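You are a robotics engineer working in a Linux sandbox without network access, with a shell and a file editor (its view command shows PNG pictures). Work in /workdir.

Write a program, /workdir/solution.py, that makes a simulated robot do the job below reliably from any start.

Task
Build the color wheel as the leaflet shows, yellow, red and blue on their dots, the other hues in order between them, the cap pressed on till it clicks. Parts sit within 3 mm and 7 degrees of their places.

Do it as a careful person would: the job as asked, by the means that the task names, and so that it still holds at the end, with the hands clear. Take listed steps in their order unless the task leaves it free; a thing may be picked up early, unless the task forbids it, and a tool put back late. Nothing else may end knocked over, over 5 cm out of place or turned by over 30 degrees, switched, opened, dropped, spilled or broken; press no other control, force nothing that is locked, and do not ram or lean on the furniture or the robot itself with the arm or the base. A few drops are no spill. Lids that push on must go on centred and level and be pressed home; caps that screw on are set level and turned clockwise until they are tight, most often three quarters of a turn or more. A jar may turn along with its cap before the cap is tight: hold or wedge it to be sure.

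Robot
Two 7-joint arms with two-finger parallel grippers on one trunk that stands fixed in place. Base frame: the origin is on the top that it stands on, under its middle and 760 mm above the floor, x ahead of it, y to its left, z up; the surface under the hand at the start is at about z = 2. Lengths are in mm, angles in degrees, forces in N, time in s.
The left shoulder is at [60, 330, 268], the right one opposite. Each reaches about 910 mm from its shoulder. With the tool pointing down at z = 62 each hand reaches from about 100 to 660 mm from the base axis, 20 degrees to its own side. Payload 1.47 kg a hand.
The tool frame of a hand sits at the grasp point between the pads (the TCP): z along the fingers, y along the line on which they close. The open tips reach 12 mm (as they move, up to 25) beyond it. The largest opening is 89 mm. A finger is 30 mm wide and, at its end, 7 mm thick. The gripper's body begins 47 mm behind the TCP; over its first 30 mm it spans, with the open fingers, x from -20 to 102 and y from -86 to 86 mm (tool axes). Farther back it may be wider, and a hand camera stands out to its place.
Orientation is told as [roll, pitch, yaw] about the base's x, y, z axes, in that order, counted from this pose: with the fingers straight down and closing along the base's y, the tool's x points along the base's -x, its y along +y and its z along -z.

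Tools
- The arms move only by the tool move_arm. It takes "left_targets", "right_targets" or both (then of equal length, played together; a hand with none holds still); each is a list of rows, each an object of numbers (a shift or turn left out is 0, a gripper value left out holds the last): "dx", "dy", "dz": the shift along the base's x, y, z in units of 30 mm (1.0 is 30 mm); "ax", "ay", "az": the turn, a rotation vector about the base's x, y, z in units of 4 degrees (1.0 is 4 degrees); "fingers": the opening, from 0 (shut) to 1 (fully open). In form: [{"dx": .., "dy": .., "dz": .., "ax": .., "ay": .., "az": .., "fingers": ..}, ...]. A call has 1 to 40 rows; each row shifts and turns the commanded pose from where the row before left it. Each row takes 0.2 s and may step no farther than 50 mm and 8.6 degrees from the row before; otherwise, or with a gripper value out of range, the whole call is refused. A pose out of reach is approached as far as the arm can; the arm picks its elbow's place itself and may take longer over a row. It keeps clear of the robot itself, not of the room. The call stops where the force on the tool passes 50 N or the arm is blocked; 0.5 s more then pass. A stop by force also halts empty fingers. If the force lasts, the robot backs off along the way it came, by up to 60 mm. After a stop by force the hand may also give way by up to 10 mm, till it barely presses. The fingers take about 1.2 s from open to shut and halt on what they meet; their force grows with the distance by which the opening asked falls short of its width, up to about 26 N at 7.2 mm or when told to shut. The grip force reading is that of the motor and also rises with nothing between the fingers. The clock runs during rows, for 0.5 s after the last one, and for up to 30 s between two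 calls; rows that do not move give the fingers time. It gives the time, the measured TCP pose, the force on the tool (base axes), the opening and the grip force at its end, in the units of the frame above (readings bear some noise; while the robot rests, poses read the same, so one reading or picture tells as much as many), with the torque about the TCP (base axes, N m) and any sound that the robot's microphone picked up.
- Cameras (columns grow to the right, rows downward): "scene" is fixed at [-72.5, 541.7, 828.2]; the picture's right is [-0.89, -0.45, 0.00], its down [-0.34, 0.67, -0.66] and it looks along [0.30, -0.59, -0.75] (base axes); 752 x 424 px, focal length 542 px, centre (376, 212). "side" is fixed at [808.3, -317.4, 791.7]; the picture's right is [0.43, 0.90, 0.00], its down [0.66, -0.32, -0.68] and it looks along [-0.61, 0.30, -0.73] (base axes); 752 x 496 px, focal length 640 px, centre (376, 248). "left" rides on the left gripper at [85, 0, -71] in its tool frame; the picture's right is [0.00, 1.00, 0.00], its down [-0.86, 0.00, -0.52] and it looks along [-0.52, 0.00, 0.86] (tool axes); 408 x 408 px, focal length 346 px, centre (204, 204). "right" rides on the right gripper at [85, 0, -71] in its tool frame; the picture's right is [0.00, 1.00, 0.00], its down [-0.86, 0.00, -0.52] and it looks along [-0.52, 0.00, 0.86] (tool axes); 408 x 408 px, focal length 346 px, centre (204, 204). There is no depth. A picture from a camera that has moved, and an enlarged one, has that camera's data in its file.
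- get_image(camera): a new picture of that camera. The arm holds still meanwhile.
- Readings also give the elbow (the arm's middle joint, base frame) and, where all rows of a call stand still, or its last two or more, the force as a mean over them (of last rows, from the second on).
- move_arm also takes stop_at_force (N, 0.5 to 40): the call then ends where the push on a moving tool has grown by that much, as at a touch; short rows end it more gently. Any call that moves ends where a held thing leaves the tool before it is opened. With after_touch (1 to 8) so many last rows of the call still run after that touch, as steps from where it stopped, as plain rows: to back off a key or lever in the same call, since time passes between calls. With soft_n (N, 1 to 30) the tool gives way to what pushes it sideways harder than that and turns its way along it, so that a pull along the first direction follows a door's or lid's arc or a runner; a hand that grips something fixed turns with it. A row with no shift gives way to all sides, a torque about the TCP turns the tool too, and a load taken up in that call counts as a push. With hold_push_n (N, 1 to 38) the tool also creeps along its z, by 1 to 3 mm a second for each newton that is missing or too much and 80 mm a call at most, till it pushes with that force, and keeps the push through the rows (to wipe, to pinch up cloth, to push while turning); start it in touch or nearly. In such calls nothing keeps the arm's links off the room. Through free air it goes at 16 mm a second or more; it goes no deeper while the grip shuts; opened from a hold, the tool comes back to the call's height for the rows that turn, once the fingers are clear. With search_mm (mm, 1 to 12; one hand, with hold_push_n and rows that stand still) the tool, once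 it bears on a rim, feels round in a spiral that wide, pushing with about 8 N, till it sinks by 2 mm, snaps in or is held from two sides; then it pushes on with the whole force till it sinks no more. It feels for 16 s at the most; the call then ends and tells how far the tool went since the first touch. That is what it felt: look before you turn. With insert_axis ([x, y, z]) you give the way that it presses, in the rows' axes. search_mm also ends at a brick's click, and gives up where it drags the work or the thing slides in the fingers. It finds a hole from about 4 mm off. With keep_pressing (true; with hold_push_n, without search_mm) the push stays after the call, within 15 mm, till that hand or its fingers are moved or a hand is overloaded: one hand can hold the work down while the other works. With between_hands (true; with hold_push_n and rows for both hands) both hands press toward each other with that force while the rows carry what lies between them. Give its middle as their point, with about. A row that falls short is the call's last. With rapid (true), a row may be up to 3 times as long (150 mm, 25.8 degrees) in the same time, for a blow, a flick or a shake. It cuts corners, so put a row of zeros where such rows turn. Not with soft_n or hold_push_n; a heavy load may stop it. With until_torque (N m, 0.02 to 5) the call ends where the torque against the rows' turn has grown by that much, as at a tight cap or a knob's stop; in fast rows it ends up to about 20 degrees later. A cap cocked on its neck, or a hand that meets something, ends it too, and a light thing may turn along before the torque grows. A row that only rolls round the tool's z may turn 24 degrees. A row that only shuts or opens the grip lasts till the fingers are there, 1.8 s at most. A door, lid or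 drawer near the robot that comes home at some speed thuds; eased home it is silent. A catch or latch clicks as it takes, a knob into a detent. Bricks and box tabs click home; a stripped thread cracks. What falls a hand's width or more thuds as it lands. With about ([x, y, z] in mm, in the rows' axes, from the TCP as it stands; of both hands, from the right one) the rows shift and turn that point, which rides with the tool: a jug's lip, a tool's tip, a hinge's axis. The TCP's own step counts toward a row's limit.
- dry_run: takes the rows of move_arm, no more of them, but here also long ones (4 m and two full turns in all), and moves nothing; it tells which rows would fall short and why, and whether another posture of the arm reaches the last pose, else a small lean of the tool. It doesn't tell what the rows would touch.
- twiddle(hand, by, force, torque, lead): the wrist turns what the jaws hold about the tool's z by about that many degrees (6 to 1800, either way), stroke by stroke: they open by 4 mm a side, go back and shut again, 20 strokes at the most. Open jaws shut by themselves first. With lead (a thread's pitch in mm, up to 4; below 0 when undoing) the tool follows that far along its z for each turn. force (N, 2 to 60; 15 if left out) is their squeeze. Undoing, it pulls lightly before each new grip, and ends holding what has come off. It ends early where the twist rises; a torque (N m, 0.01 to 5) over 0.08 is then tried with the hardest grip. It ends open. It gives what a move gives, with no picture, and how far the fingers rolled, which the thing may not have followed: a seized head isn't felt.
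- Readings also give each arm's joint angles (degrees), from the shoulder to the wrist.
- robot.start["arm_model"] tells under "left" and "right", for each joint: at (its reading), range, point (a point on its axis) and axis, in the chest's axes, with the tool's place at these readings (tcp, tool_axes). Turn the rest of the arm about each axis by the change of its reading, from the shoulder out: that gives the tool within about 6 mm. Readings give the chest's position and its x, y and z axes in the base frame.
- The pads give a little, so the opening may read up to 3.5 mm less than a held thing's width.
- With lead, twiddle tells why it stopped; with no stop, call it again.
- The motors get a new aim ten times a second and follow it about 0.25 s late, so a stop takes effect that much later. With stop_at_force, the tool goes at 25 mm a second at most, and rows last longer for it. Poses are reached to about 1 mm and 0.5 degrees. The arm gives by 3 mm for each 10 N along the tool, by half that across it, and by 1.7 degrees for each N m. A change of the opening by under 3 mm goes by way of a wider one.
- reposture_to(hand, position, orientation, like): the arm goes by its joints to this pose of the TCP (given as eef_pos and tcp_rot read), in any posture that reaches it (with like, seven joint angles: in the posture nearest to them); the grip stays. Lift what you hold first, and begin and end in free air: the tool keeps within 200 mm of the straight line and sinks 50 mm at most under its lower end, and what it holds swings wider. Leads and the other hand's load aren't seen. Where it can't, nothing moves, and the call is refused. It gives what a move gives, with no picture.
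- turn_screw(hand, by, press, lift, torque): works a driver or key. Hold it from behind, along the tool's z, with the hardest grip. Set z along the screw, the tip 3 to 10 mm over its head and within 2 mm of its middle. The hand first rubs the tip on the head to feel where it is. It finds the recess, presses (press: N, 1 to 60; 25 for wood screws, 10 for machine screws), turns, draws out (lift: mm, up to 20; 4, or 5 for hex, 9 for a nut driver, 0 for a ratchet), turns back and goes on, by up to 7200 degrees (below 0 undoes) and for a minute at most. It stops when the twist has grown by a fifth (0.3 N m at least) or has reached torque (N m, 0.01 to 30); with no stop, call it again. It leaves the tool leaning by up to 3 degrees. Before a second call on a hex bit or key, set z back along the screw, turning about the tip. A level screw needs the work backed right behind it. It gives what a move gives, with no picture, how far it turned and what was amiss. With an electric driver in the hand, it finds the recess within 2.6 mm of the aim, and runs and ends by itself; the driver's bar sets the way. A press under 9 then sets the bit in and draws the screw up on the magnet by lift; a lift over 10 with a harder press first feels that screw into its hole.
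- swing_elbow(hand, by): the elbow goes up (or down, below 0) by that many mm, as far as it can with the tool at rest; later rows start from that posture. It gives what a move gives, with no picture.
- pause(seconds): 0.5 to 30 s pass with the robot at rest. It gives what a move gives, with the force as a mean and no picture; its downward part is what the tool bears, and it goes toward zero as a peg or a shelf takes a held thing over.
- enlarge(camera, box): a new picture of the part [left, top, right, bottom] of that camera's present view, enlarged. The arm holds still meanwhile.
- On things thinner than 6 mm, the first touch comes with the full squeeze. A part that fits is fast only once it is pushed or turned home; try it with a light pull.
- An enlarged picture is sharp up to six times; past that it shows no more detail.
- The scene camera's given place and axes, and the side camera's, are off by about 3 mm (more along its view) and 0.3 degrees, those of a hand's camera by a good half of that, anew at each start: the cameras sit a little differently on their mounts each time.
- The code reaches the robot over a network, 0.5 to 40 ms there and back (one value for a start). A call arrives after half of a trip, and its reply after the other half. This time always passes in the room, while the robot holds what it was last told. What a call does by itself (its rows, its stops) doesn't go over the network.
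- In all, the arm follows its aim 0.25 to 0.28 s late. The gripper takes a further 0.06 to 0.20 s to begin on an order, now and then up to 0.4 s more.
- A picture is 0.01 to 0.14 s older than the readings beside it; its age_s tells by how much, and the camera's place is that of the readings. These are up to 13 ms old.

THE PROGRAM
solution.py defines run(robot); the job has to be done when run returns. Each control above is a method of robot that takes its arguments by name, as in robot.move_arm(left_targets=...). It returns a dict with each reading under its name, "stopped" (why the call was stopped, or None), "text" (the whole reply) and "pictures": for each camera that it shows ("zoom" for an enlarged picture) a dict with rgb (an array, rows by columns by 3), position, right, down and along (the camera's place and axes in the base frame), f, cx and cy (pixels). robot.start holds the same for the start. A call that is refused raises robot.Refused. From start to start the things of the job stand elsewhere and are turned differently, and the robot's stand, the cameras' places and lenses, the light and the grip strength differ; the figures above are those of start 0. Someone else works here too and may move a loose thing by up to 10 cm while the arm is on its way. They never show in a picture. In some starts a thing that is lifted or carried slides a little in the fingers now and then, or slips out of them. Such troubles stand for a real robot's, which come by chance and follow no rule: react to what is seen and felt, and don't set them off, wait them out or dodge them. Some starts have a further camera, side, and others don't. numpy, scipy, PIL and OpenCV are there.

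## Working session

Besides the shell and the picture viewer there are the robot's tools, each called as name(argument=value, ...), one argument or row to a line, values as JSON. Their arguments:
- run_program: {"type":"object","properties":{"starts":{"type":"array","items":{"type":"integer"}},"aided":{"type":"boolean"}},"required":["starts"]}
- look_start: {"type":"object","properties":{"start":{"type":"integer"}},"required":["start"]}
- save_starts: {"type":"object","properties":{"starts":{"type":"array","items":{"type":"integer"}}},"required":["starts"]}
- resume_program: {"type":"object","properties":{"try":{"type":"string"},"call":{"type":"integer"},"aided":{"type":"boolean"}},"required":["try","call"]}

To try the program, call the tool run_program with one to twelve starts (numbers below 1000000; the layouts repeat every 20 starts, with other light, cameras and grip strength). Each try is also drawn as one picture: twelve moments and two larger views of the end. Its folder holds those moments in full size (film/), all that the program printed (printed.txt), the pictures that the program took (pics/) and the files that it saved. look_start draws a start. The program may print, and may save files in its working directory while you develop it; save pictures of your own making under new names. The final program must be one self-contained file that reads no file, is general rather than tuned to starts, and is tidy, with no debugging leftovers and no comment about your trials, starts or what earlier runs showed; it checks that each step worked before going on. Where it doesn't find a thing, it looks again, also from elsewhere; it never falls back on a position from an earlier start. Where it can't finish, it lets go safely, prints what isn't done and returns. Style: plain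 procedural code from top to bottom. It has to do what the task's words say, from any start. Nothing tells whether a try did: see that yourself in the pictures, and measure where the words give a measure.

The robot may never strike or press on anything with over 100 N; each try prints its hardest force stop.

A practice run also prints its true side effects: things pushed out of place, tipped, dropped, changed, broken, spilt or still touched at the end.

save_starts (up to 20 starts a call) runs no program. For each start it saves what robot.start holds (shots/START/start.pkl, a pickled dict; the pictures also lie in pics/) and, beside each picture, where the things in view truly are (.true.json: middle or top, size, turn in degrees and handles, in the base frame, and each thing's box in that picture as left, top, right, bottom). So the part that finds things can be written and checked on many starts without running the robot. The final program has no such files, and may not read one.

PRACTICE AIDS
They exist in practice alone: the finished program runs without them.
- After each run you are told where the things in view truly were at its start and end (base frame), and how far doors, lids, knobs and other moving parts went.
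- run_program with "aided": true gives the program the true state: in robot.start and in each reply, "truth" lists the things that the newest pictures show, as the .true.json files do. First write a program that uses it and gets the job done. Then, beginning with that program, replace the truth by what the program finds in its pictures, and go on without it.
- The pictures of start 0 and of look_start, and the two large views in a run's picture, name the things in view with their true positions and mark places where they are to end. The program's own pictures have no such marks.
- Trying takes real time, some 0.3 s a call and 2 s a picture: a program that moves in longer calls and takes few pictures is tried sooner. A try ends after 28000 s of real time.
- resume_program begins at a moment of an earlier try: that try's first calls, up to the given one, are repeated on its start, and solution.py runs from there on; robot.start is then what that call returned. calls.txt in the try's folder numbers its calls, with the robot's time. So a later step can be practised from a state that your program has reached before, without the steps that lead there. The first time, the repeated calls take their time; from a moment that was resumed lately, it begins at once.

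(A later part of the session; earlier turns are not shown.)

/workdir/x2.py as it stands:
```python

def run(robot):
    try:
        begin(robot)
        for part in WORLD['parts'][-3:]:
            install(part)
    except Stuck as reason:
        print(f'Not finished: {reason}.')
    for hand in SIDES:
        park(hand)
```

```bash
cd /workdir && cat src/p6_plan.py; cat ed.py lg.sh sv.py dev.py; python build.py dbg.py x2.py
```

```text
# ---------------------------------------------------------------- choosing a grip

# Width of the knob or body, the opening to go round it, the heights between which it is gripped, the height that the
# pads must stay above, the degrees between the ways to close on it and between turns that leave the part alike.
Handle = collections.namedtuple('Handle', 'width opening low high floor closings alike')
HANDLES = {'center': Handle(12.2, 22, 9, 24.3, 11, 15, 360), 'round tile': Handle(12.2, 22, 9, 24.3, 11, 15, 360),
           'square tile': Handle(11.5, 21, 9, 21.6, 11, 90, 360), 'collar': Handle(16.9, 24, .5, 23.5, -99, 15, 15),
           'pointer': Handle(21.6, 31, .5, 10.5, 2, 180, 180), 'cap': Handle(16, 24, .5, 12, -99, 15, 15)}


def profiles(handle):
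    """Tool poses on a part that close along its y, and what each costs for a less sure hold."""
    axis, found = np.linspace((0, 0, handle.low), (0, 0, handle.high), 40), []
    for pitch, aside in itertools.product(range(-180, 180, 15), (0, -6, 6, -11.5, 11.5) + (-16, 16) * (handle.floor < 0)):
        fitting = []
        for depth in np.arange(8.5, -3, -1):
            grip = shift(z=(handle.low + handle.high) / 2) @ turn(y=pitch) @ DOWN @ shift(-aside, 0, depth - 25)
            x, _, z = place(inverse(grip), axis).T
            contact = ((np.abs(x) < 14) & (z < 24)).mean() * (handle.high - handle.low)
            if contact > 5.5 and place(grip, box((-15.5, 15.5), (0,), (0, 25)))[:, 2].min() >= handle.floor:
                fitting.append((grip, 30 / contact + abs(aside) / 20))
        found += fitting[:8:2] if handle.floor < 0 else fitting[:1]
    return np.array([grip for grip, _ in found]), np.array([cost for _, cost in found])


PROFILES = {kind: profiles(handle) for kind, handle in HANDLES.items()}


def ease(hand, poses, width, maps, margin=1.2):
    """What it costs to have the tool at each pose; infinite where it would touch something or be cramped."""
    lean = tilt(poses @ DOWN)
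    cost, at = np.full(len(poses), np.inf), np.nonzero(lean < 62)[0]
    if len(at):
        coarse = np.c_[poses[at, :3, :3].reshape(-1, 9) * 50, (poses[at, :2, 3] - poses[at[0], :2, 3]) / 70].round()
        _, one, same = np.unique(coarse, axis=0, return_index=True, return_inverse=True)
        angles, slack = postures(hand, poses[at[one]])
        slack = np.where(forearm_clearance(maps, hand, angles) > 0, slack, -99)[same.ravel()]
        at, slack = at[slack > 4], slack[slack > 4]
        gap, roomy = clearance(maps, poses[at], width), clearance([maps[1]] * 2, poses[at], width) > 0
        stretch = np.linalg.norm(poses[at, :2, 3] - shoulder(hand)[:2], axis=1)
        cost[at] = np.where(gap > margin, (lean[at] / 12) ** 2 + np.maximum(25 - slack, 0) ** 2 / 50 + np.maximum(3 - gap, 0)
                            + 1.5 * ~roomy + np.maximum(stretch - 400, 0) / 60, np.inf)
    for failed in (pose for other, pose in WORLD['failed'] if other == hand):
        near = np.linalg.norm(poses[:, :3, 3] - failed[:3, 3], axis=1) < 40
        cost += near * (3 + 12 * ((poses[:, :3, :3] * failed[:3, :3]).sum((1, 2)) > 2.8))
    return cost


def grip_costs(hand, part, pose, width, maps, wanted=slice(None)):
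    """The cost of each profile at each turn about the part's axis."""
    grips, step = PROFILES[part['kind']][0], HANDLES[part['kind']].closings // 15
    costs = np.full((len(grips), len(TURNS)), np.inf)
    poses = pose @ TURNS[::step] @ grips[wanted, None]
    costs[wanted, ::step] = ease(hand, poses.reshape(-1, 4, 4), width, maps).reshape(poses.shape[:2])
    return costs


def alike(part, pose):
    """The poses that a part may be taken to have. A round one is turned to have its y level."""
    if HANDLES[part['kind']].alike == 15:
        pose = pose @ turn(z=np.degrees(np.arctan2(pose[2, 1], pose[2, 0])))
    return [pose, pose @ shift(z=24) @ turn(y=180)] if part['kind'] == 'collar' else [pose]


def picks(part, start):
    """The ways to pick a part up: hand, the pose that it is taken to have, and the costs of the grips."""
    handle, maps, poses = HANDLES[part['kind']], obstacles(part), alike(part, start)
    if handle.alike == 15 and tilt(start) > 45:
        poses += [pose @ turn(z=7.5) for pose in poses]
    return [(hand, pose, grip_costs(hand, part, pose, handle.opening, maps) + PROFILES[part['kind']][1][:, None])
            for hand, pose in itertools.product(SIDES, poses)]


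def best_move(part, ways, target):
    """The cheapest of the ways to pick a part up that also lets it be put at a pose: cost, hand, pose and grip."""
    handle, maps, moves = HANDLES[part['kind']], obstacles(part), []
    for hand, pose, costs in ways:
        least = costs.min(1)
        put = grip_costs(hand, part, target, handle.width + 6, maps, np.isfinite(least) & (least <= np.sort(least)[:60].max()))
        costs = costs + np.min([np.roll(put, k, 1) for k in range(0, len(TURNS), handle.alike // 15)], 0)
        profile, k = np.unravel_index(costs.argmin(), costs.shape)
        moves.append((costs[profile, k], hand, pose, TURNS[k] @ PROFILES[part['kind']][0][profile]))
    return min(moves, key=lambda move: move[0])


def homes(part):
    """Where a part may be let go to end at home, and what that costs: the collar can slide the last of the way."""
    return [(WORLD['base'] @ part['home'] @ shift(z=drop), drop / 3) for drop in ((0, 8, 16) if part['kind'] == 'collar' else (0,))]


def rests(part, attitudes):
    """For some free spots on the table or the tile tray, poses in which a part touches them, turned all round."""
    heights, cells, scores = obstacles(part)[0], map_cells(), []
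    size = np.linalg.norm(part['shape']['corners'][:, :2], axis=1).max()
    for flat in (heights < TABLE + .1, (np.abs(heights - TRAY_TOP) < .5) & (cells[..., 1] > WORLD['base'][1, 3])):
        spare = cv2.distanceTransform(flat.astype(np.uint8), cv2.DIST_L2, 5) * CELL - size
        scores.append(np.minimum(spare, 40) + 5 * np.minimum(spare - 12, 0) - np.linalg.norm((cells - (250, 0)) * (.25, .06), axis=2))
    score = np.where(cells[..., 0] > 130, np.max(scores, 0), -np.inf)
    turned = [spin @ frame(attitude[:3, :3]) for attitude in attitudes for spin in TURNS[::3]]
    found = []
    for _ in range(4):
        spot, level = cells.reshape(-1, 2)[score.argmax()], heights.ravel()[score.argmax()]
        found.append([shift(*(spot - middle(part, pose)[:2]), level - lowest(part, pose)) @ pose for pose in turned])
        score[np.linalg.norm(cells - spot, axis=2) < 90] = -np.inf
    return found


def way_home(part, ways):
    moves = [(best_move(part, ways, home), extra) for home, extra in homes(part)]
    return min(((move[0] + extra, *move[1:]) for move, extra in moves), key=lambda move: move[0])


def plan(part):
    """A hand, the part's pose and a grip that take it home; or else, with a pose to rest it in, nearer to that."""
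    ways = picks(part, part['pose'])
    cost, *move = way_home(part, ways)
    if cost < (55 if tilt(part['pose']) > 55 else 35):
        return *move, None
    attitudes = [np.eye(4), part['pose']] + [turn(y=90)] * (part['kind'] == 'cap')
    for poses in rests(part, attitudes):
        for first, rest in sorted(((best_move(part, ways, rest), rest) for rest in poses), key=lambda pair: pair[0][0]):
            settled = rest if tilt(rest) > 45 else shift(*rest[:2, 3], lowest(part, rest)) @ turn(z=twist(rest)[5])
            if first[0] < cost and way_home(part, picks(part, settled))[0] < min(50, cost - 12):
                return *first[1:], rest
    if np.isinf(cost):
        raise Stuck(f"no grip was found for the {part['name']}")
    return *move, None


def sub(f,a,b):
    s=open('/workdir/src/'+f).read(); assert s.count(a)==1,(f,a,s.count(a)); open('/workdir/src/'+f,'w').write(s.replace(a,b))
def fn(f,name,new):
    import re
    s=open('/workdir/src/'+f).read(); m=re.search(r'^def %s\(.*?(?=\n\n\n|\n*\Z)'%name,s,re.S|re.M); assert m,name
    open('/workdir/src/'+f,'w').write(s[:m.start()]+new.strip('\n')+s[m.end():] if new.strip() else s[:m.start()]+s[m.end():].lstrip('\n'))
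# lg.sh runprefix [n] : odd lines of each log
for d in runs/$1*; do echo "== $d $(tail -1 $d/calls.txt | cut -c1-20) $(tail -2 $d/printed.txt | cut -c1-200)"; grep -v "^\[[0-9 ]*\] look" $d/log.txt | cut -c1-${3:-200} | head -${2:-5}; done
# sv.py run part ids... : draw views with the part pose known at that time
from dev import *
d='runs/'+sys.argv[1]; name=sys.argv[2].replace('_',' '); ids=list(map(int,sys.argv[3:])); ims=[]
for i in ids:
    v=lv(d+'/v%03d'%i); MOUNT.update(v['p']['mount']); part=[p for p in kit() if p['name']==name][0]; pose=v['p']['poses'][name]
    if pose is None and v['p'].get('held') is not None: pose=v['p']['tool']@v['p']['held']
    ims.append(label(draw(v,[(part['shape'],pose)] if pose is not None else []),'%d age %.2f'%(i,v['p'].get('age_s',-1))))
tile_up(ims,4)
import pickle,glob,time,sys,os
_src=''.join(open(f).read() for f in sorted(glob.glob('/workdir/src/p*.py')))
exec(compile(_src,'solution','exec'))
np.set_printoptions(suppress=True,linewidth=200,precision=2)
def lv(f,hand=None):
    p=pickle.load(open(f+'.pkl','rb'))
    if 'tool' not in p: p['tool']=frame(Rotation.from_euler('xyz',p['rot'],degrees=True).as_matrix()@np.diag([-1.,1,-1]),p['tcp'])
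    v=make_view(p,p.get('hand',hand),p['tool'],p['width']); v['p']=p; v['name']=f; return v
def draw(view,items,zoom=1,crop=None,others=()):
    im=np.ascontiguousarray((255*np.clip(view['rgb'],0,1)**.7).astype(np.uint8)[:,:,::-1]); o=np.zeros(2)
    if crop is not None:
        c,d=project(view,[crop[0]]); h=max(8,int(crop[1]*view['f']/d[0])); o=c[0].round()-h; zoom=crop[2]/(2*h)
        im=cv2.warpAffine(im,np.array([[zoom,0,(-o[0]+.5)*zoom-.5],[0,zoom,(-o[1]+.5)*zoom-.5]]),(crop[2],crop[2]),flags=cv2.INTER_CUBIC)
    elif zoom!=1: im=cv2.resize(im,None,fx=zoom,fy=zoom,interpolation=cv2.INTER_CUBIC)
    for form,pose in items:
        P,_,_,ol=visible_edges(view,form,pose,others)
        for u,k in zip(project(view,P)[0],ol): cv2.circle(im,tuple((((u-o+.5)*zoom-.5)*8).round().astype(int)),7,(255,255,255) if k else (255,255,0),-1,cv2.LINE_AA,3)
    return im
def tile_up(ims,cols,out='/workdir/v/a.png'):
    H=max(i.shape[0] for i in ims);W_=max(i.shape[1] for i in ims); m=np.zeros((-(-len(ims)//cols)*H,cols*W_,3),np.uint8)
    for k,i in enumerate(ims): m[k//cols*H:k//cols*H+i.shape[0],k%cols*W_:k%cols*W_+i.shape[1]]=i
    cv2.imwrite(out,m)
def label(im,s): cv2.putText(im,str(s),(3,13),0,.42,(0,255,255),1); return im
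def true_pose(t): return shift(t['centre'][0],t['centre'][1],t['centre'][2]-t['size'][2]/2)@turn(z=t['yaw']+90)
def lrun(d,ids=None):
    fs=sorted(glob.glob(d+'/v[0-9]*.pkl')); last=pickle.load(open(fs[-1],'rb')); MOUNT.update(last['mount'])
    if abs(MOUNT['left'][0,3])<20:
        if not os.path.exists(d+'/mount.pkl'):
            for f in fs[:12]: p=pickle.load(open(f,'rb')); MOUNT[p['hand']]=inverse(p['tool'])@camera_given(p)
            b=calibrate([lv(f[:-4]) for f in fs[:18]],last['base']); pickle.dump((dict(MOUNT),b),open(d+'/mount.pkl','wb'))
        MOUNT.update(pickle.load(open(d+'/mount.pkl','rb'))[0])
    return [lv(f[:-4]) for f in fs if ids is None or int(f[-7:-4]) in ids]
MOUNT.update({h:frame(np.array([(0, 1, 0), (-.8554, 0, -.518), (-.518, 0, .8554)]).T, (85, 0, -71)) for h in SIDES}); LENS=MOUNT['left'].copy()
1498 lines
```

run_program(
  starts=[3,7,15,17],
  aided=true,
)

```text
start 3: the program ran to its end; ended at 718 s after 376 calls; force stops 0; side effects: empty pan was pushed out of place; picture: runs/019_start3/film.png
truly, at the start (base frame, mm): color wheel base middle [267.0, 60.0, 35.0], turned -90.0 degrees; yellow tile middle [267.0, 315.0, 23.0], turned -90.0 degrees; amber tile middle [325.0, 260.0, 21.0], turned -98.0 degrees; orange tile middle [209.0, 370.0, 23.0], turned 90.0 degrees; vermilion tile middle [337.0, 445.0, 21.0], turned 172.0 degrees; red tile middle [163.0, 223.0, 17.0], turned -131.0 degrees; magenta tile middle [325.0, 370.0, 21.0], turned -105.0 degrees; violet tile middle [209.0, 425.0, 23.0], turned -90.0 degrees; indigo tile middle [267.0, 370.0, 21.0], turned -98.0 degrees; blue tile middle [325.0, 315.0, 23.0], turned 80.0 degrees; teal tile middle [202.0, 295.0, 21.0], turned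 79.0 degrees; green tile middle [267.0, 260.0, 23.0], turned 90.0 degrees; lime tile middle [267.0, 456.0, 21.0], turned -138.0 degrees; yellow center piece middle [265.0, -163.0, 23.0], turned -90.0 degrees; red center piece middle [323.0, -163.0, 23.0], turned -90.0 degrees; blue center piece middle [207.0, -163.0, 23.0], turned -90.0 degrees
truly, at the end (base frame, mm): color wheel base middle [267.0, 60.0, 35.0], turned -90.0 degrees; yellow tile middle [267.0, 315.0, 23.0], turned -90.0 degrees; amber tile middle [325.0, 260.0, 21.0], turned -98.0 degrees; orange tile middle [209.0, 370.0, 23.0], turned 90.0 degrees; vermilion tile middle [337.0, 445.0, 21.0], turned 172.0 degrees; red tile middle [163.0, 223.0, 17.0], turned -131.0 degrees; magenta tile middle [325.0, 370.0, 21.0], turned -105.0 degrees; violet tile middle [209.0, 425.0, 23.0], turned -90.0 degrees; indigo tile middle [267.0, 370.0, 21.0], turned -98.0 degrees; blue tile middle [325.0, 315.0, 23.0], turned 80.0 degrees; teal tile middle [202.0, 295.0, 21.0], turned 79.0 degrees; green tile middle [267.0, 260.0, 23.0], turned 90.0 degrees; lime tile middle [267.0, 456.0, 21.0], turned -138.0 degrees; yellow center piece middle [266.0, -164.0, 23.0], turned -90.0 degrees; red center piece middle [324.0, -164.0, 23.0], turned -90.0 degrees; blue center piece middle [208.0, -164.0, 23.0], turned -90.0 degrees
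Not finished: no grip was found for the cap.

start 7: the program ran to its end; ended at 336 s after 212 calls; force stops 0; side effects: none; picture: runs/019_start7/film.png
truly, at the start (base frame, mm): color wheel base middle [243.0, -23.0, 35.0], turned -80.0 degrees; yellow tile middle [267.0, 265.0, 23.0], turned -90.0 degrees; amber tile middle [325.0, 210.0, 21.0], turned -98.0 degrees; orange tile middle [165.0, 330.0, 18.0], turned -89.0 degrees; vermilion tile middle [325.0, 375.0, 21.0], turned -80.0 degrees; red tile middle [167.0, 190.0, 19.0], turned -71.0 degrees; magenta tile middle [325.0, 320.0, 21.0], turned -105.0 degrees; violet tile middle [200.0, 397.0, 23.0], turned -6.0 degrees; indigo tile middle [267.0, 320.0, 21.0], turned -98.0 degrees; blue tile middle [325.0, 265.0, 23.0], turned 80.0 degrees; teal tile middle [209.0, 265.0, 21.0], turned -80.0 degrees; green tile middle [267.0, 210.0, 23.0], turned 90.0 degrees; lime tile middle [267.0, 375.0, 21.0], turned 80.0 degrees; yellow center piece middle [265.0, -213.0, 23.0], turned -90.0 degrees; red center piece middle [323.0, -213.0, 23.0], turned -90.0 degrees; blue center piece middle [182.0, -207.0, 23.0], turned 108.0 degrees
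truly, at the end (base frame, mm): color wheel base middle [241.0, -23.0, 35.0], turned -80.0 degrees; yellow tile middle [267.0, 265.0, 23.0], turned -90.0 degrees; amber tile middle [325.0, 210.0, 21.0], turned -98.0 degrees; orange tile middle [165.0, 330.0, 18.0], turned -89.0 degrees; vermilion tile middle [325.0, 375.0, 21.0], turned -80.0 degrees; red tile middle [167.0, 190.0, 19.0], turned -71.0 degrees; magenta tile middle [325.0, 320.0, 21.0], turned -105.0 degrees; violet tile middle [200.0, 397.0, 23.0], turned -6.0 degrees; indigo tile middle [267.0, 320.0, 21.0], turned -98.0 degrees; blue tile middle [325.0, 265.0, 23.0], turned 80.0 degrees; teal tile middle [209.0, 265.0, 21.0], turned -80.0 degrees; green tile middle [267.0, 210.0, 23.0], turned 90.0 degrees; lime tile middle [267.0, 375.0, 21.0], turned 80.0 degrees; yellow center piece middle [265.0, -214.0, 23.0], turned -90.0 degrees; red center piece middle [323.0, -214.0, 23.0], turned -90.0 degrees; blue center piece middle [183.0, -208.0, 23.0], turned 108.0 degrees

start 15: the program ran to its end; ended at 829 s after 479 calls; force stops 1, the hardest at 51 N; side effects: none; picture: runs/019_start15/film.png
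truly, at the start (base frame, mm): color wheel base middle [267.0, 60.0, 35.0], turned -90.0 degrees; yellow tile middle [267.0, 315.0, 23.0], turned -90.0 degrees; amber tile middle [339.0, 251.0, 21.0], turned 119.0 degrees; orange tile middle [209.0, 370.0, 23.0], turned 90.0 degrees; vermilion tile middle [325.0, 425.0, 21.0], turned -80.0 degrees; red tile middle [183.0, 219.0, 19.0], turned -53.0 degrees; magenta tile middle [325.0, 370.0, 21.0], turned -105.0 degrees; violet tile middle [189.0, 438.0, 23.0], turned -42.0 degrees; indigo tile middle [267.0, 370.0, 21.0], turned -98.0 degrees; blue tile middle [325.0, 315.0, 23.0], turned 80.0 degrees; teal tile middle [209.0, 315.0, 21.0], turned -80.0 degrees; green tile middle [267.0, 260.0, 23.0], turned 90.0 degrees; lime tile middle [259.0, 461.0, 19.0], turned 39.0 degrees; yellow center piece middle [265.0, -163.0, 23.0], turned -90.0 degrees; red center piece middle [303.0, -80.0, 15.0], turned 17.0 degrees; blue center piece middle [207.0, -163.0, 23.0], turned -90.0 degrees
truly, at the end (base frame, mm): color wheel base middle [266.0, 60.0, 35.0], turned -90.0 degrees; yellow tile middle [267.0, 315.0, 23.0], turned -90.0 degrees; amber tile middle [339.0, 251.0, 21.0], turned 119.0 degrees; orange tile middle [209.0, 370.0, 23.0], turned 90.0 degrees; vermilion tile middle [325.0, 425.0, 21.0], turned -80.0 degrees; red tile middle [183.0, 219.0, 19.0], turned -53.0 degrees; magenta tile middle [325.0, 370.0, 21.0], turned -105.0 degrees; violet tile middle [189.0, 438.0, 23.0], turned -42.0 degrees; indigo tile middle [267.0, 370.0, 21.0], turned -98.0 degrees; blue tile middle [325.0, 315.0, 23.0], turned 80.0 degrees; teal tile middle [209.0, 315.0, 21.0], turned -80.0 degrees; green tile middle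 [267.0, 260.0, 23.0], turned 90.0 degrees; lime tile middle [259.0, 461.0, 19.0], turned 39.0 degrees; yellow center piece middle [265.0, -163.0, 23.0], turned -90.0 degrees; red center piece middle [303.0, -80.0, 15.0], turned 17.0 degrees; blue center piece middle [207.0, -163.0, 23.0], turned -90.0 degrees
Not finished: no grip was found for the cap.

start 17: the program ran to its end; ended at 1798 s after 970 calls; force stops 0; side effects: none; picture: runs/019_start17/film.png
truly, at the start (base frame, mm): color wheel base middle [268.0, -194.0, 35.0], turned -89.0 degrees; yellow tile middle [267.0, 65.0, 23.0], turned -90.0 degrees; amber tile middle [363.0, -31.0, 18.0], turned -107.0 degrees; orange tile middle [209.0, 120.0, 23.0], turned 90.0 degrees; vermilion tile middle [331.0, 192.0, 21.0], turned -96.0 degrees; red tile middle [185.0, -35.0, 17.0], turned -81.0 degrees; magenta tile middle [342.0, 125.0, 21.0], turned 96.0 degrees; violet tile middle [162.0, 182.0, 18.0], turned 75.0 degrees; indigo tile middle [267.0, 120.0, 21.0], turned -98.0 degrees; blue tile middle [325.0, 65.0, 23.0], turned 80.0 degrees; teal tile middle [208.0, 23.0, 21.0], turned -9.0 degrees; green tile middle [290.0, -28.0, 20.0], turned 33.0 degrees; lime tile middle [267.0, 175.0, 21.0], turned 80.0 degrees; yellow center piece middle [268.0, -346.0, 20.0], turned -88.0 degrees; red center piece middle [316.0, -435.0, 23.0], turned 179.0 degrees; blue center piece middle [207.0, -413.0, 23.0], turned -90.0 degrees
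truly, at the end (base frame, mm): color wheel base middle [267.0, -194.0, 35.0], turned -89.0 degrees; yellow tile middle [267.0, 65.0, 23.0], turned -90.0 degrees; amber tile middle [363.0, -31.0, 18.0], turned -107.0 degrees; orange tile middle [209.0, 120.0, 23.0], turned 90.0 degrees; vermilion tile middle [331.0, 192.0, 21.0], turned -96.0 degrees; red tile middle [185.0, -35.0, 17.0], turned -81.0 degrees; magenta tile middle [342.0, 125.0, 21.0], turned 96.0 degrees; violet tile middle [162.0, 182.0, 18.0], turned 75.0 degrees; indigo tile middle [267.0, 120.0, 21.0], turned -98.0 degrees; blue tile middle [325.0, 65.0, 23.0], turned 80.0 degrees; teal tile middle [208.0, 23.0, 21.0], turned -9.0 degrees; green tile middle [290.0, -28.0, 20.0], turned 33.0 degrees; lime tile middle [267.0, 175.0, 21.0], turned 80.0 degrees; yellow center piece middle [268.0, -346.0, 20.0], turned -88.0 degrees; red center piece middle [316.0, -435.0, 23.0], turned 179.0 degrees; blue center piece middle [207.0, -413.0, 23.0], turned -90.0 degrees
Not finished: the collar could not be put in its place.
```

```bash
cd /workdir && sh lg.sh 019_start7 70 260
```

```text
== runs/019_start7 212 336.1 s move_arm 
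[43 54] map_room trays ['[ 267.6 -271.4   10. ] y0.2 t0.0', '[267.  293.6  10. ] y0.0 t0.0'] (4.9s)
[65 87] calibrate [243.3 -23.2   2.5] y10.2 t0.0 share 0.93 L [ 86.2   1.6 -70.1] R [ 83.7  -1.  -71.1] 
[65 87] map_room trays ['[267.  293.2  10. ] y-0.1 t0.0', '[ 267.3 -273.2   10. ] y0.0 t0.0'] (3.1s)
[65 87] note_parts missing [] (37.2s)
[71 126] inspect collar 0.86 [ 272.1 -305.8   10.3] y5.6 t0.0 mid [ 272.1 -305.8   22.1] v[19, 20]  
[71 126] locate collar 284.5 mm 0.0 deg  
[71 126] plan collar right lean 15 pitch 15 c[10.  0. 15.] rest None (2.4s)
[75 133] support 0.77 v[21] [ 272.1 -305.9   10.2] y-127.8 t0.0 
[81 144] pick_up True w15.8 
[84 146] held v22 True w15.8 s[29 48] n19 moved [-5.1 -0.2  7.5 -0.5  7.  -0.8] off [ -4.5  -3.4  55.3   7.5  -0.1 -88.9]
[85 146] base_in_place True 0.94 [0.2 0.6 0.1 0.1 0.  0. ] 
[88 148] held v24 True w15.8 s[59 60] n2 moved [ 0.  -0.   0.1 -0.1  0.  -0. ] off [ -0.   -0.3  60.2  -0.   -0.1 -89.7]
[89 148] base_in_place True 0.94 [ 0.4  0.4  0.1  0.1 -0.  -0. ] 
[92 151] held v26 True w15.8 s[59 58] n2 moved [-0. -0. -0. -0.  0. -0.] off [ -0.2   0.   46.7  -0.   -0.1 -90.2]
[93 152] lower high 37.5 F[ 0.8 -0.1  1. ] 
[94 162]    ! move_arm stopped in row 5 (right hand): it sank and bears again, or is held from two sides; the commanded pose is now t ['stopped in row 5 (right hand): it sank and bears again, or is held from two sides; the commanded pose is now the measured on
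[94 162] search high 24.1 t: 161.8|left_eef_pos: [240.1, 620.0, 399.6]|left_tcp_rot: [-0.1, 0.1, -150.0]|left_contact_force: [0.5, -0.3, 0.3]|left_mean force: [-0.13, 0.01, 0.01]|left_ft_torque: [0.0, 0.03, 0.02]|left_width: 88.8|left_gripper_force: 0.0|left_j
[104 177] inspect collar 0.85 [241.7 -22.5  24.9] y-4.6 t0.0 mid [241.7 -22.5  36.7] v[27, 28]  (3.6s)
[104 177] locate collar 1.8 mm 0.0 deg [-1.4  0.9 -0.6 -0.   0. ] (3.6s)
[104 177] install DONE collar (7.7s)
[110 189] inspect pointer 0.83 [ 266.7 -347.8   16.4] y-179.9 t0.0 mid [ 266.7 -347.8   21.8] v[29, 30]  
[110 189] locate pointer 327.2 mm 10.1 deg  
[110 189] plan pointer right lean 15 pitch 15 c[ 9.  0. 12.] rest None 
[114 193] support 0.83 v[31] [ 267.1 -347.8   16.3] y-179.9 t0.0 
[120 203] pick_up True w22.2 
[123 206] held v32 True w22.2 s[76 79] n2 moved [-0.1  0.  -0.1 -0.   0.  -0.1] off [   0.1    0.5   36.     0.1   -0.1 -179.8]
[124 206] base_in_place False 0.91 [-1.6  1.  -0.1  0.   0.   0. ] 
[143 230] follow_base [241.1 -23.    2.4] y10.2 t0.0 0.91 (1.4s)
[150 240] held v39 True w22.2 s[78 80] n2 moved [-0. -0. -0. -0.  0. -0.] off [   0.     0.6   36.1    0.1    0.1 -179.9]
[151 240] base_in_place True 0.92 [ 0.3  0.4  0.   0.1  0.  -0. ] 
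[154 242] held v41 True w22.2 s[75 77] n2 moved [-0.  -0.  -0.   0.1  0.   0. ] off [  -0.5    0.3   23.     0.1    0.1 -179.9]
[156 246] lower high 0.1 F[-0.3 -0.7  4.6] 
[166 262] inspect pointer 0.88 [241.3 -22.6  50.1] y-169.7 t0.0 mid [241.3 -22.6  55.5] v[42, 43]  
[166 262] locate pointer 0.8 mm 0.1 deg [0.2 0.4 0.6 0.1 0. ] 
[166 262] install DONE pointer (4.1s)
[173 271] inspect cap 0.73 [ 307.2 -290.9   10.3] y6.9 t0.0 mid [ 307.2 -290.9   17.8] v[44, 45]  (2.7s)
[173 271] locate cap 280.4 mm 0.0 deg  (2.7s)
[173 271] plan cap left lean 0 pitch 0 c[ 0.  0. 13.] rest None (1.3s)
[181 288] support 0.68 v[46] [ 307.1 -291.    10.5] y11.9 t0.0 
[187 299] pick_up True w16.1 
[190 302] held v47 True w16.1 s[34 51] n19 moved [ 0.   1.6 -0.5  0.4  0.3 -0.3] off [ 0.9 -0.7 25.9  0.6 -0.1  0.4]
[191 302] base_in_place True 0.94 [0.1 0.2 0.2 0.1 0.  0. ] 
[194 305] held v49 True w16.1 s[63 64] n2 moved [ 0.   0.1  0.   0.3 -0.  -0. ] off [-0.1 -0.7 11.2  0.2  0.3 -0. ]
[195 308] lower high 1.7 F[-0.8  2.5  6. ] 
[196 310]    ! move_arm stopped in row 4 (left hand): the force on the tool changed by as much as was asked; the commanded pose now li ['heard: snap'] [('left', array([241.4, -22.3,  89.7]), array([0.9, 0.5, 0.3]))] ['stopped', 'text', 't', 'chest position', '
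[197 311]    ! move_arm stopped in row 7 (left hand): the force on the tool changed by as much as was asked; the commanded pose now li [] [('left', array([241.5, -21.9,  89.5]), array([-0.5,  1.9, -0.4]))] ['stopped', 'text', 't', 'chest position', 'chest axes
[198 315]    ! move_arm  [] [('left', array([241.2, -22.4,  86. ]), array([-5.3,  8.5, 19.5]))] ['stopped', 'text', 't', 'chest position', 'chest axes', 'truth', 'pictures']
[199 318]    ! move_arm  [] [('left', array([241.5, -22.6,  84.8]), array([-11.7,  19.1,  42. ]))] ['stopped', 'text', 't', 'chest position', 'chest axes', 'truth', 'pictures']
[209 330] inspect cap 0.83 [241.1 -23.8  61.3] y4.0 t0.0 mid [241.1 -23.8  68.9] v[50, 51]  
[209 330] locate cap 1.1 mm 0.1 deg [-0.2 -0.7  0.8  0.  -0. ] 
[209 330] install DONE cap (6.2s)
```

```bash
cd /workdir && sh lg.sh 019_start3 70 220
```

```text
== runs/019_start3 376 717.9 s move_arm Not finished: no grip was found for the cap.
[43 54] map_room trays ['[ 266.7 -222.    10. ] y0.2 t0.0', '[267.1 343.   10. ] y0.2 t0.0'] (6.5s)
[65 90] calibrate [267.  60.   2.] y-0.0 t0.0 share 0.93 L [ 86.9   0.2 -72.2] R [ 83.9  -1.  -70.3] (1.4s)
[65 90] map_room trays ['[ 267.  -223.2   10. ] y0.0 t0.0', '[266.9 343.3  10. ] y0.0 t0.0'] (3.8s)
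[65 90] note_parts missing [] (42.3s)
[71 129] inspect collar 0.83 [ 217.  -241.1    9.8] y5.3 t0.0 mid [ 217.  -241.1   21.6] v[19, 20]  
[71 129] locate collar 305.6 mm 0.0 deg  
[71 129] plan collar right lean 15 pitch 15 c[-1.  0. 17.] rest None (2.5s)
[75 136] support 0.87 v[21] [ 217.  -241.1    9.8] y-158.0 t0.0 
[81 146] pick_up True w15.6 
[84 148] held v22 True w15.6 s[42 46] n19 moved [-0.2  0.2 -0.5 -0.  -0.  -0. ] off [   0.5    0.3   61.1   -0.1   -0.3 -104.9]
[85 148] base_in_place True 0.95 [ 0.2  0.2 -0.1 -0.1 -0.   0.1] 
[88 151] held v24 True w15.6 s[47 48] n19 moved [-0.1 -0.1 -0.2  0.  -0.   0. ] off [  -0.3    0.2   47.4    0.    -0.1 -104.9]
[90 157] lower high 0.1 F[-0.7 -1.6  5.9] 
[100 172] inspect collar 0.80 [267.2  60.6  25.3] y-99.2 t0.0 mid [267.2  60.6  37.1] v[25, 26]  
[100 172] locate collar 0.7 mm 0.0 deg [ 0.2  0.6  0.2 -0.  -0. ] 
[100 172] install DONE collar (4.7s)
[106 182] inspect pointer 0.82 [ 267.  -297.9   16.2] y0.0 t0.0 mid [ 267.  -297.9   21.6] v[27, 28]  
[106 182] locate pointer 359.4 mm 0.1 deg  
[106 182] plan pointer right lean 15 pitch 15 c[ 9.  0. 12.] rest None 
[110 186] support 0.77 v[29] [ 267.  -298.1   15.9] y-0.0 t0.0 
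[116 196] pick_up True w22.0 
[120 201] held v30 True w22.0 s[57 58] n2 moved [-0.1 -0.4 -0.2 -0.   0.  -0.1] off [-0.4  0.2 37.1 -0.1 -0.2  0.1]
[121 201] base_in_place True 0.93 [ 0.2 -0.1 -0.1  0.1  0.  -0. ] 
[124 204] held v32 True w22.0 s[59 56] n2 moved [-0.  -0.1 -0.   0.   0.  -0.1] off [-0.2  0.1 22.6  0.1  0.2  0.2]
[126 208] lower high -0.2 F[-0.7 -0.7  2.2] 
[136 224] inspect pointer 0.77 [267.1  60.2  49.2] y-0.3 t0.0 mid [267.1  60.2  54.6] v[33, 34]  (1.7s)
[136 224] locate pointer 0.3 mm 0.3 deg [ 0.1  0.2  0.  -0.   0. ] (1.7s)
[136 224] install DONE pointer (3.1s)
[142 233] inspect cap 0.73 [ 318.  -228.    10.1] y2.1 t0.0 mid [ 318.  -228.    17.7] v[35, 36]  (1.8s)
[142 233] locate cap 296.7 mm 0.0 deg  (1.8s)
[142 233] plan cap left lean 0 pitch 0 c[ 0.  0. 13.] rest None 
[150 250] support 0.76 v[37] [ 318.  -227.9   10.3] y4.7 t0.0 
[156 261] pick_up True w16.1 
[159 264] held v38 True w16.1 s[43 54] n19 moved [0.  1.8 0.2 0.1 1.1 0.7] off [-1.9 -0.5 25.8 -1.1  0.2 14.3]
[160 264] base_in_place True 0.94 [ 0.2  0.3  0.  -0.  -0.   0. ] 
[163 267] held v40 True w16.1 s[62 62] n2 moved [0.  0.  0.  0.  0.  0.1] off [-0.6  0.5 11.6 -0.1  0.  15. ]
[165 268] held v41 True w16.1 s[61 63] n2 moved [ 0.   0.   0.  -0.1  0.   0.1] off [ 0.4 -0.9 12.4  0.1 -0.1 14.7]
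[167 270] held v42 True w16.1 s[61 61] n2 moved [ 0.  -0.  -0.   0.1  0.   0.1] off [-0.5 -0.  11.9  0.1 -0.2 14.6]
[168 273] lower high 0.7 F[-1.1  1.5  6. ] 
[169 274]    ! move_arm stopped in row 4 (left hand): the force on the tool changed by as much as was asked; the commanded pose now li ['heard: snap'] [('left', array([267.3,  59.4,  89.6]), array([-0.8,  1.8,  0.5]))] [
[170 276]    ! move_arm stopped in row 7 (left hand): the force on the tool changed by as much as was asked; the commanded pose now li [] [('left', array([267.1,  59.4,  89.5]), array([-1.3,  1.4,  0. ]))] ['stopped', 't
[171 279]    ! move_arm  [] [('left', array([267.3,  58. ,  85.2]), array([-7. ,  4.9, 18.4]))] ['stopped', 'text', 't', 'chest position', 'chest axes', 'truth', 'pictures']
[172 283]    ! move_arm  [] [('left', array([267.3,  57.2,  84.5]), array([-12.7,  14.2,  44.9]))] ['stopped', 'text', 't', 'chest position', 'chest axes', 'truth', 'pictures']
[182 295] inspect cap 0.30 [269.1  62.2  62. ] y16.9 t23.3 mid [267.5  59.7  68.9] v[43, 44]  (4.8s)
[191 317] inspect cap 0.08 [ 318.3 -228.1   10.4] y0.5 t0.0 mid [ 318.3 -228.1   17.9] v[45, 46]  (1.1s)
[198 328] inspect cap 0.24 [ 273.4 -665.7    3.4] y-10.2 t11.6 mid [ 273.4 -664.2   10.8] v[47, 48]  (2.9s)
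[216 354] follow_base [267.  60.   2.] y0.1 t0.0 0.93 (1.9s)
[257 412] note_parts missing [] (15.5s)
[257 412] resurvey  (20.1s)
[265 442] inspect cap 0.53 [ 345.2 -542.1    9.7] y104.9 t81.4 mid [ 343.5 -534.8   10.8] v[66, 67]  
[271 453] inspect cap 0.29 [ 276.3 -655.2   11.7] y91.1 t99.5 mid [ 275.4 -662.6   10.4] v[68, 69]  (3.8s)
[277 464] inspect cap 0.16 [ 357.4 -458.3   12.3] y-121.2 t47.6 mid [ 353.9 -462.7   17.4] v[70, 71]  (1.7s)
[277 464] locate cap 609.3 mm 81.4 deg  (44.6s)
[277 464] plan cap right lean 9 pitch 90 c[-10.  -0.  22.] rest [207.6 178.1   9.7] y59.9 t81.4 (27.3s)
[281 497] support 0.47 v[72] [ 344.9 -542.2    9. ] y-44.1 t81.9 
[287 507] pick_up True w18.9 
[291 514] held v73 True w18.9 s[24 40] n19 moved [0.3 1.  2.2 0.7 4.5 5.5] off [-60.6 118.6  31.9 -91.8 -45.1 -98.3]
[294 519] held v74 True w18.9 s[49 53] n19 moved [ 0.   0.2  0.1 -0.1  0.  -0.6] off [-59.6 118.7 -40.8 -83.2 -46.5 -96.7]
[296 521] held v75 True w18.9 s[52 51] n19 moved [ 0.   0.1  0.  -0.1 -0.  -0.6] off [-58.8 118.3 -40.6 -83.5 -47.3 -96.8]
[297 524] lower high 2.3 F[ 1.1 -0.5  0.9] 
[300 528] put_aside [207.7 178.4   8. ] y-121.4 t81.6 (1.7s)
[307 538] inspect cap 0.57 [208.5 178.1   9.7] y-131.5 t83.1 mid [212.1 184.7  10.6] v[76, 77]  
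[315 552] inspect cap 0.11 [ 344.7 -543.9   10.9] y-34.9 t91.2 mid [ 342.5 -536.7   10.8] v[78, 79]  
[321 562] inspect cap 0.37 [ 276.2 -654.6   10.5] y63.9 t93.4 mid [ 275.2 -662.1   10.1] v[80, 81]  (2.9s)
[327 573] inspect cap 0.22 [ 358.5 -459.6   10.7] y-127.6 t46.6 mid [ 354.5 -463.3   15.9] v[82, 83]  (1.8s)
[327 573] locate cap 141.1 mm 83.1 deg  (9.9s)
[327 573] plan cap right lean 11 pitch 75 c[21.  0. 20.] rest [207.9 177.9   9.7] y-131.5 t83.1 (31.2s)
[333 612] support 0.39 v[84] [208.6 178.   10.1] y-54.9 t83.2 
[339 622] pick_up True w19.5 
[342 624] held v85 False w19.5 s[27 28] n19 moved [ 0. -0.  0. -0.  0. -0.] off [-58.7 117.9  33.9 -85.8 -38.  -84.1]
```

```bash
cd /workdir && grep -n "snap" runs/019_start7/log.txt | cut -c1-600; sed -n 194,200p runs/019_start7/calls.txt | cut -c1-250; python sv.py 019_start3 cap 37 38 40 42 43 44 66 67; sh lg.sh 019_start15 75 200
```

```text
78:[196 310]    ! move_arm stopped in row 4 (left hand): the force on the tool changed by as much as was asked; the commanded pose now li ['heard: snap'] [('left', array([241.4, -22.3,  89.7]), array([0.9, 0.5, 0.3]))] ['stopped', 'text', 't', 'chest position', 'chest axes', 'heard', 'stopped in row 4 (left hand)', 'truth', 'pictures']
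194 305.3 s enlarge
195 308.1 s move_arm
196 309.5 s move_arm
197 311.4 s move_arm
198 314.9 s move_arm
199 318.4 s move_arm
200 320.7 s move_arm
== runs/019_start15 479 829.3 s move_arm Not finished: no grip was found for the cap.
[43 56] map_room trays ['[ 266.7 -223.    10. ] y-0.1 t0.0', '[269.6 342.2  10. ] y-0.3 t0.0'] (4.3s)
[65 90] calibrate [267.   59.9   2. ] y-0.1 t0.0 share 0.91 L [ 86.6   1.1 -70. ] R [ 85.8   0.2 -72.3] (1.0s)
[65 90] map_room trays ['[ 267.  -223.2   10. ] y0.1 t0.0', '[267.5 342.9  10. ] y-0.1 t0.0'] (2.8s)
[65 90] note_parts missing [] (34.2s)
[71 129] inspect collar 0.66 [ 241.5 -337.7   10.6] y11.5 t90.8 mid [ 241.4 -349.5   10.4] v[19, 20]  (1.9s)
[71 129] locate collar 422.6 mm 89.3 deg  (1.9s)
[71 129] plan collar right lean 45 pitch 45 c[-14.   0.  20.] rest None (2.4s)
[75 139] support 0.76 v[21] [ 241.2 -361.6   10.1] y169.0 t88.7 
[81 150] pick_up True w15.7 
[85 154] held v22 True w15.7 s[90 93] n2 moved [ 0.   0.1 -0.   0.1 -0.  -0.2] off [ -0.1   0.3  60.1  -0.1  -0.3 120.2]
[86 154] base_in_place True 0.93 [-0.1 -0.1 -0.1  0.   0.1  0.1] 
[89 157] held v24 True w15.7 s[90 91] n2 moved [ 0.  -0.   0.   0.1 -0.  -0.1] off [  0.3   0.5  46.7  -0.3   0.4 120.1]
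[91 161] lower high -2.3 F[1.  0.7 0.6] 
[101 174] inspect collar 0.45 [271.6  61.4  20.7] y2.7 t0.0 mid [271.6  61.4  32.5] v[25, 26]  (3.5s)
[107 191] inspect collar 0.05 [ 197.2 -333.7   14.3] y-122.0 t38.5 mid [ 193.  -339.7   23.5] v[27, 28]  (5.2s)
[107 191] locate collar 6.6 mm 0.0 deg [ 4.7  1.6 -4.4 -0.   0. ] (10.8s)
[107 191] plan collar right lean 0 pitch 0 c[ 0.  0. 16.] rest None (3.3s)
[112 205] support 0.11 v[29] [270.8  61.3  21.3] y136.7 t0.0 
[112 205] pick_up False w23.8 
[119 213] inspect collar 0.59 [267.7  60.   21. ] y-6.2 t3.1 mid [267.2  60.4  32.8] v[30, 31]  (3.2s)
[125 226] inspect collar 0.05 [ 192.4 -344.9    6.4] y64.3 t35.4 mid [ 195.8 -338.9   16. ] v[32, 33]  (3.8s)
[125 226] locate collar 4.1 mm 3.1 deg [ 0.8  0.2 -4.1 -1.5 -2.7] (9.2s)
[125 226] plan collar left lean 12 pitch 15 c[ 5.  0. 19.] rest None (2.9s)
[132 243] support 0.49 v[34] [267.   60.4  23.4] y-32.9 t0.0 
[135 249] feel short 1.2 F[ 0.4  0.3 -0.2] 
[138 253] pick_up True w17.0 
[141 256] held v35 True w17.0 s[28 57] n19 moved [-0.4 -0.  -1.5 -0.3  0.2 -0.3] off [  0.   -0.1  61.9  -0.4  -0.1 -89.6]
[142 256] base_in_place True 0.93 [-0.8  0.3 -0.3  0.1  0.  -0. ] 
[145 259] held v37 True w17.0 s[63 63] n2 moved [ 0.   0.1 -0.   0.1 -0.   0.1] off [ -0.    0.2  45.7   0.1  -0.3 -90.2]
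[147 264] lower high -0.3 F[-0.3  0.4  3.3] 
[157 278] inspect collar 0.66 [267.3  60.1  24.2] y-95.6 t0.0 mid [267.3  60.1  36. ] v[38, 39]  (2.9s)
[157 278] locate collar 1.0 mm 0.1 deg [ 0.4  0.2 -0.9 -0.1 -0. ] (2.9s)
[157 278] install DONE collar (35.6s)
[166 296] inspect pointer 0.80 [ 267.  -298.2   15.9] y-0.1 t0.1 mid [ 267.  -298.2   21.3] v[40, 41]  (2.2s)
[166 296] locate pointer 359.6 mm 0.1 deg  (2.2s)
[166 296] plan pointer left lean 15 pitch 15 c[ 9.  0. 12.] rest None 
[174 310] support 0.82 v[42] [ 267.2 -298.2   15.8] y-0.1 t0.1 
[180 322] pick_up True w22.0 
[183 325] held v43 True w22.0 s[31 38] n19 moved [-0.5  0.7 -1.9 -0.1  3.5  0.2] off [ 1.  -0.5 39.1 -0.1 -3.6 -0.1]
[184 325] base_in_place True 0.94 [-0.1  0.3 -0.  -0.   0.  -0.1] 
[187 329] held v45 True w22.0 s[45 45] n19 moved [-0.   0.1 -0.1 -0.1  0.  -0. ] off [-0.9  0.9 22.2 -0.1  0.1  0.4]
[189 331] held v46 True w22.0 s[32 34] n19 moved [-0.  -0.1 -0.   0.  -0.   0. ] off [-0.4 -0.8 23.2 -0.1  0.1 -0.1]
[191 333] held v47 True w22.0 s[45 46] n19 moved [-0.  0. -0.  0.  0. -0.] off [ 0.7 -0.6 23.3 -0.1  0.1 -0.1]
[193 338] lower high 2.1 F[-0.3  0.2  0.5] 
[203 354] inspect pointer 0.51 [267.1  59.9  48.4] y0.1 t0.0 mid [267.1  59.9  53.8] v[48, 49]  (1.7s)
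[212 384] inspect pointer 0.05 [ 267.5 -298.4   13.5] y-0.2 t0.0 mid [ 267.5 -298.4   18.9] v[50, 51]  (1.1s)
[212 384] locate pointer 0.7 mm 0.2 deg [ 0.2  0.1 -0.7 -0.   0. ] (17.3s)
[212 384] install DONE pointer (24.7s)
[218 393] inspect cap 0.70 [ 347.  -246.5   10.1] y5.2 t0.0 mid [ 347.  -246.5   17.6] v[52, 53]  (2.4s)
[218 393] locate cap 320.5 mm 0.1 deg  (2.4s)
[218 393] plan cap left lean 0 pitch 0 c[ 0.  0. 13.] rest None 
[226 410] support 0.71 v[54] [ 346.9 -246.4    9.9] y-45.1 t0.0 
[229 416] feel short 1.3 F[-0.2  0.   0. ] 
[232 421] pick_up True w15.3 
[235 424] held v55 True w15.3 s[49 50] n19 moved [ 0.  -0.1  0.2 -0.   0.   0. ] off [ -0.3  -0.1  25.8  -0.2   0.1 -30.1]
[236 424] base_in_place True 0.96 [-0.3  0.4  0.  -0.  -0.   0.1] 
[239 427] held v57 True w15.3 s[55 57] n2 moved [ 0.  -0.   0.   0.1  0.   0. ] off [ -0.3  -0.6  11.9   0.4  -0.1 -29.6]
[240 429] lower high 0.9 F[0.4 0.2 4.5] 
[241 431]    ! move_arm stopped in row 5 (left hand): the force on the tool changed by as much as was asked; the commanded pose now li ['heard: snap'] [('left', array([265.2,  60.4,  90.1]), array([-0
[242 433]    ! move_arm stopped in row 7 (left hand): the force on the tool changed by as much as was asked; the commanded pose now li [] [('left', array([265.7,  60. ,  90. ]), array([0.3, 1.1, 1.4])
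[243 436]    ! move_arm  [] [('left', array([266.6,  59.9,  86.8]), array([-4.3,  9.7, 19.2]))] ['stopped', 'text', 't', 'chest position', 'chest axes', 'truth', 'pictures']
[244 440]    ! move_arm stopped in row 15 (left hand): the force on the tool passed its limit at 51 N (the readings are from after the ['heard: pop'] [('left', array([267.2,  59.2,  85.8]), array([-0.
[245 441]    ! move_arm  ['heard: snap'] 0 0
[254 453] inspect cap 0.23 [265.8  59.6  56.8] y-34.8 t9.6 mid [266.9  60.   64.3] v[58, 59]  (1.3s)
[263 467] inspect cap 0.12 [ 348.7 -247.3   10. ] y-6.6 t0.0 mid [ 348.7 -247.3   17.6] v[60, 61]  
[270 478] inspect cap 0.24 [ 267.5 -662.6    9.8] y32.9 t87.9 mid [ 275.  -663.4   10.1] v[62, 63]  (3.6s)
[276 492] inspect cap 0.33 [ 276.4 -654.6   10.7] y92.6 t94.5 mid [ 275.4 -662.1   10.1] v[64, 65]  (4.1s)
[294 521] follow_base [266.6  59.8   1.7] y0.0 t0.1 0.93 (1.4s)
[335 574] note_parts missing [] (14.6s)
[335 574] resurvey  (17.9s)
[343 603] inspect cap 0.33 [ 275.9 -654.5   10.5] y61.1 t93.4 mid [ 274.9 -662.    10.1] v[83, 84]  (3.0s)
[477 797] inspect cap 0.35 [ 276.2 -654.4   10.2] y84.7 t91.9 mid [ 275.1 -661.9    9.9] v[125, 126]  (3.2s)
[477 797] locate cap 716.1 mm 92.0 deg  (53.6s)
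```

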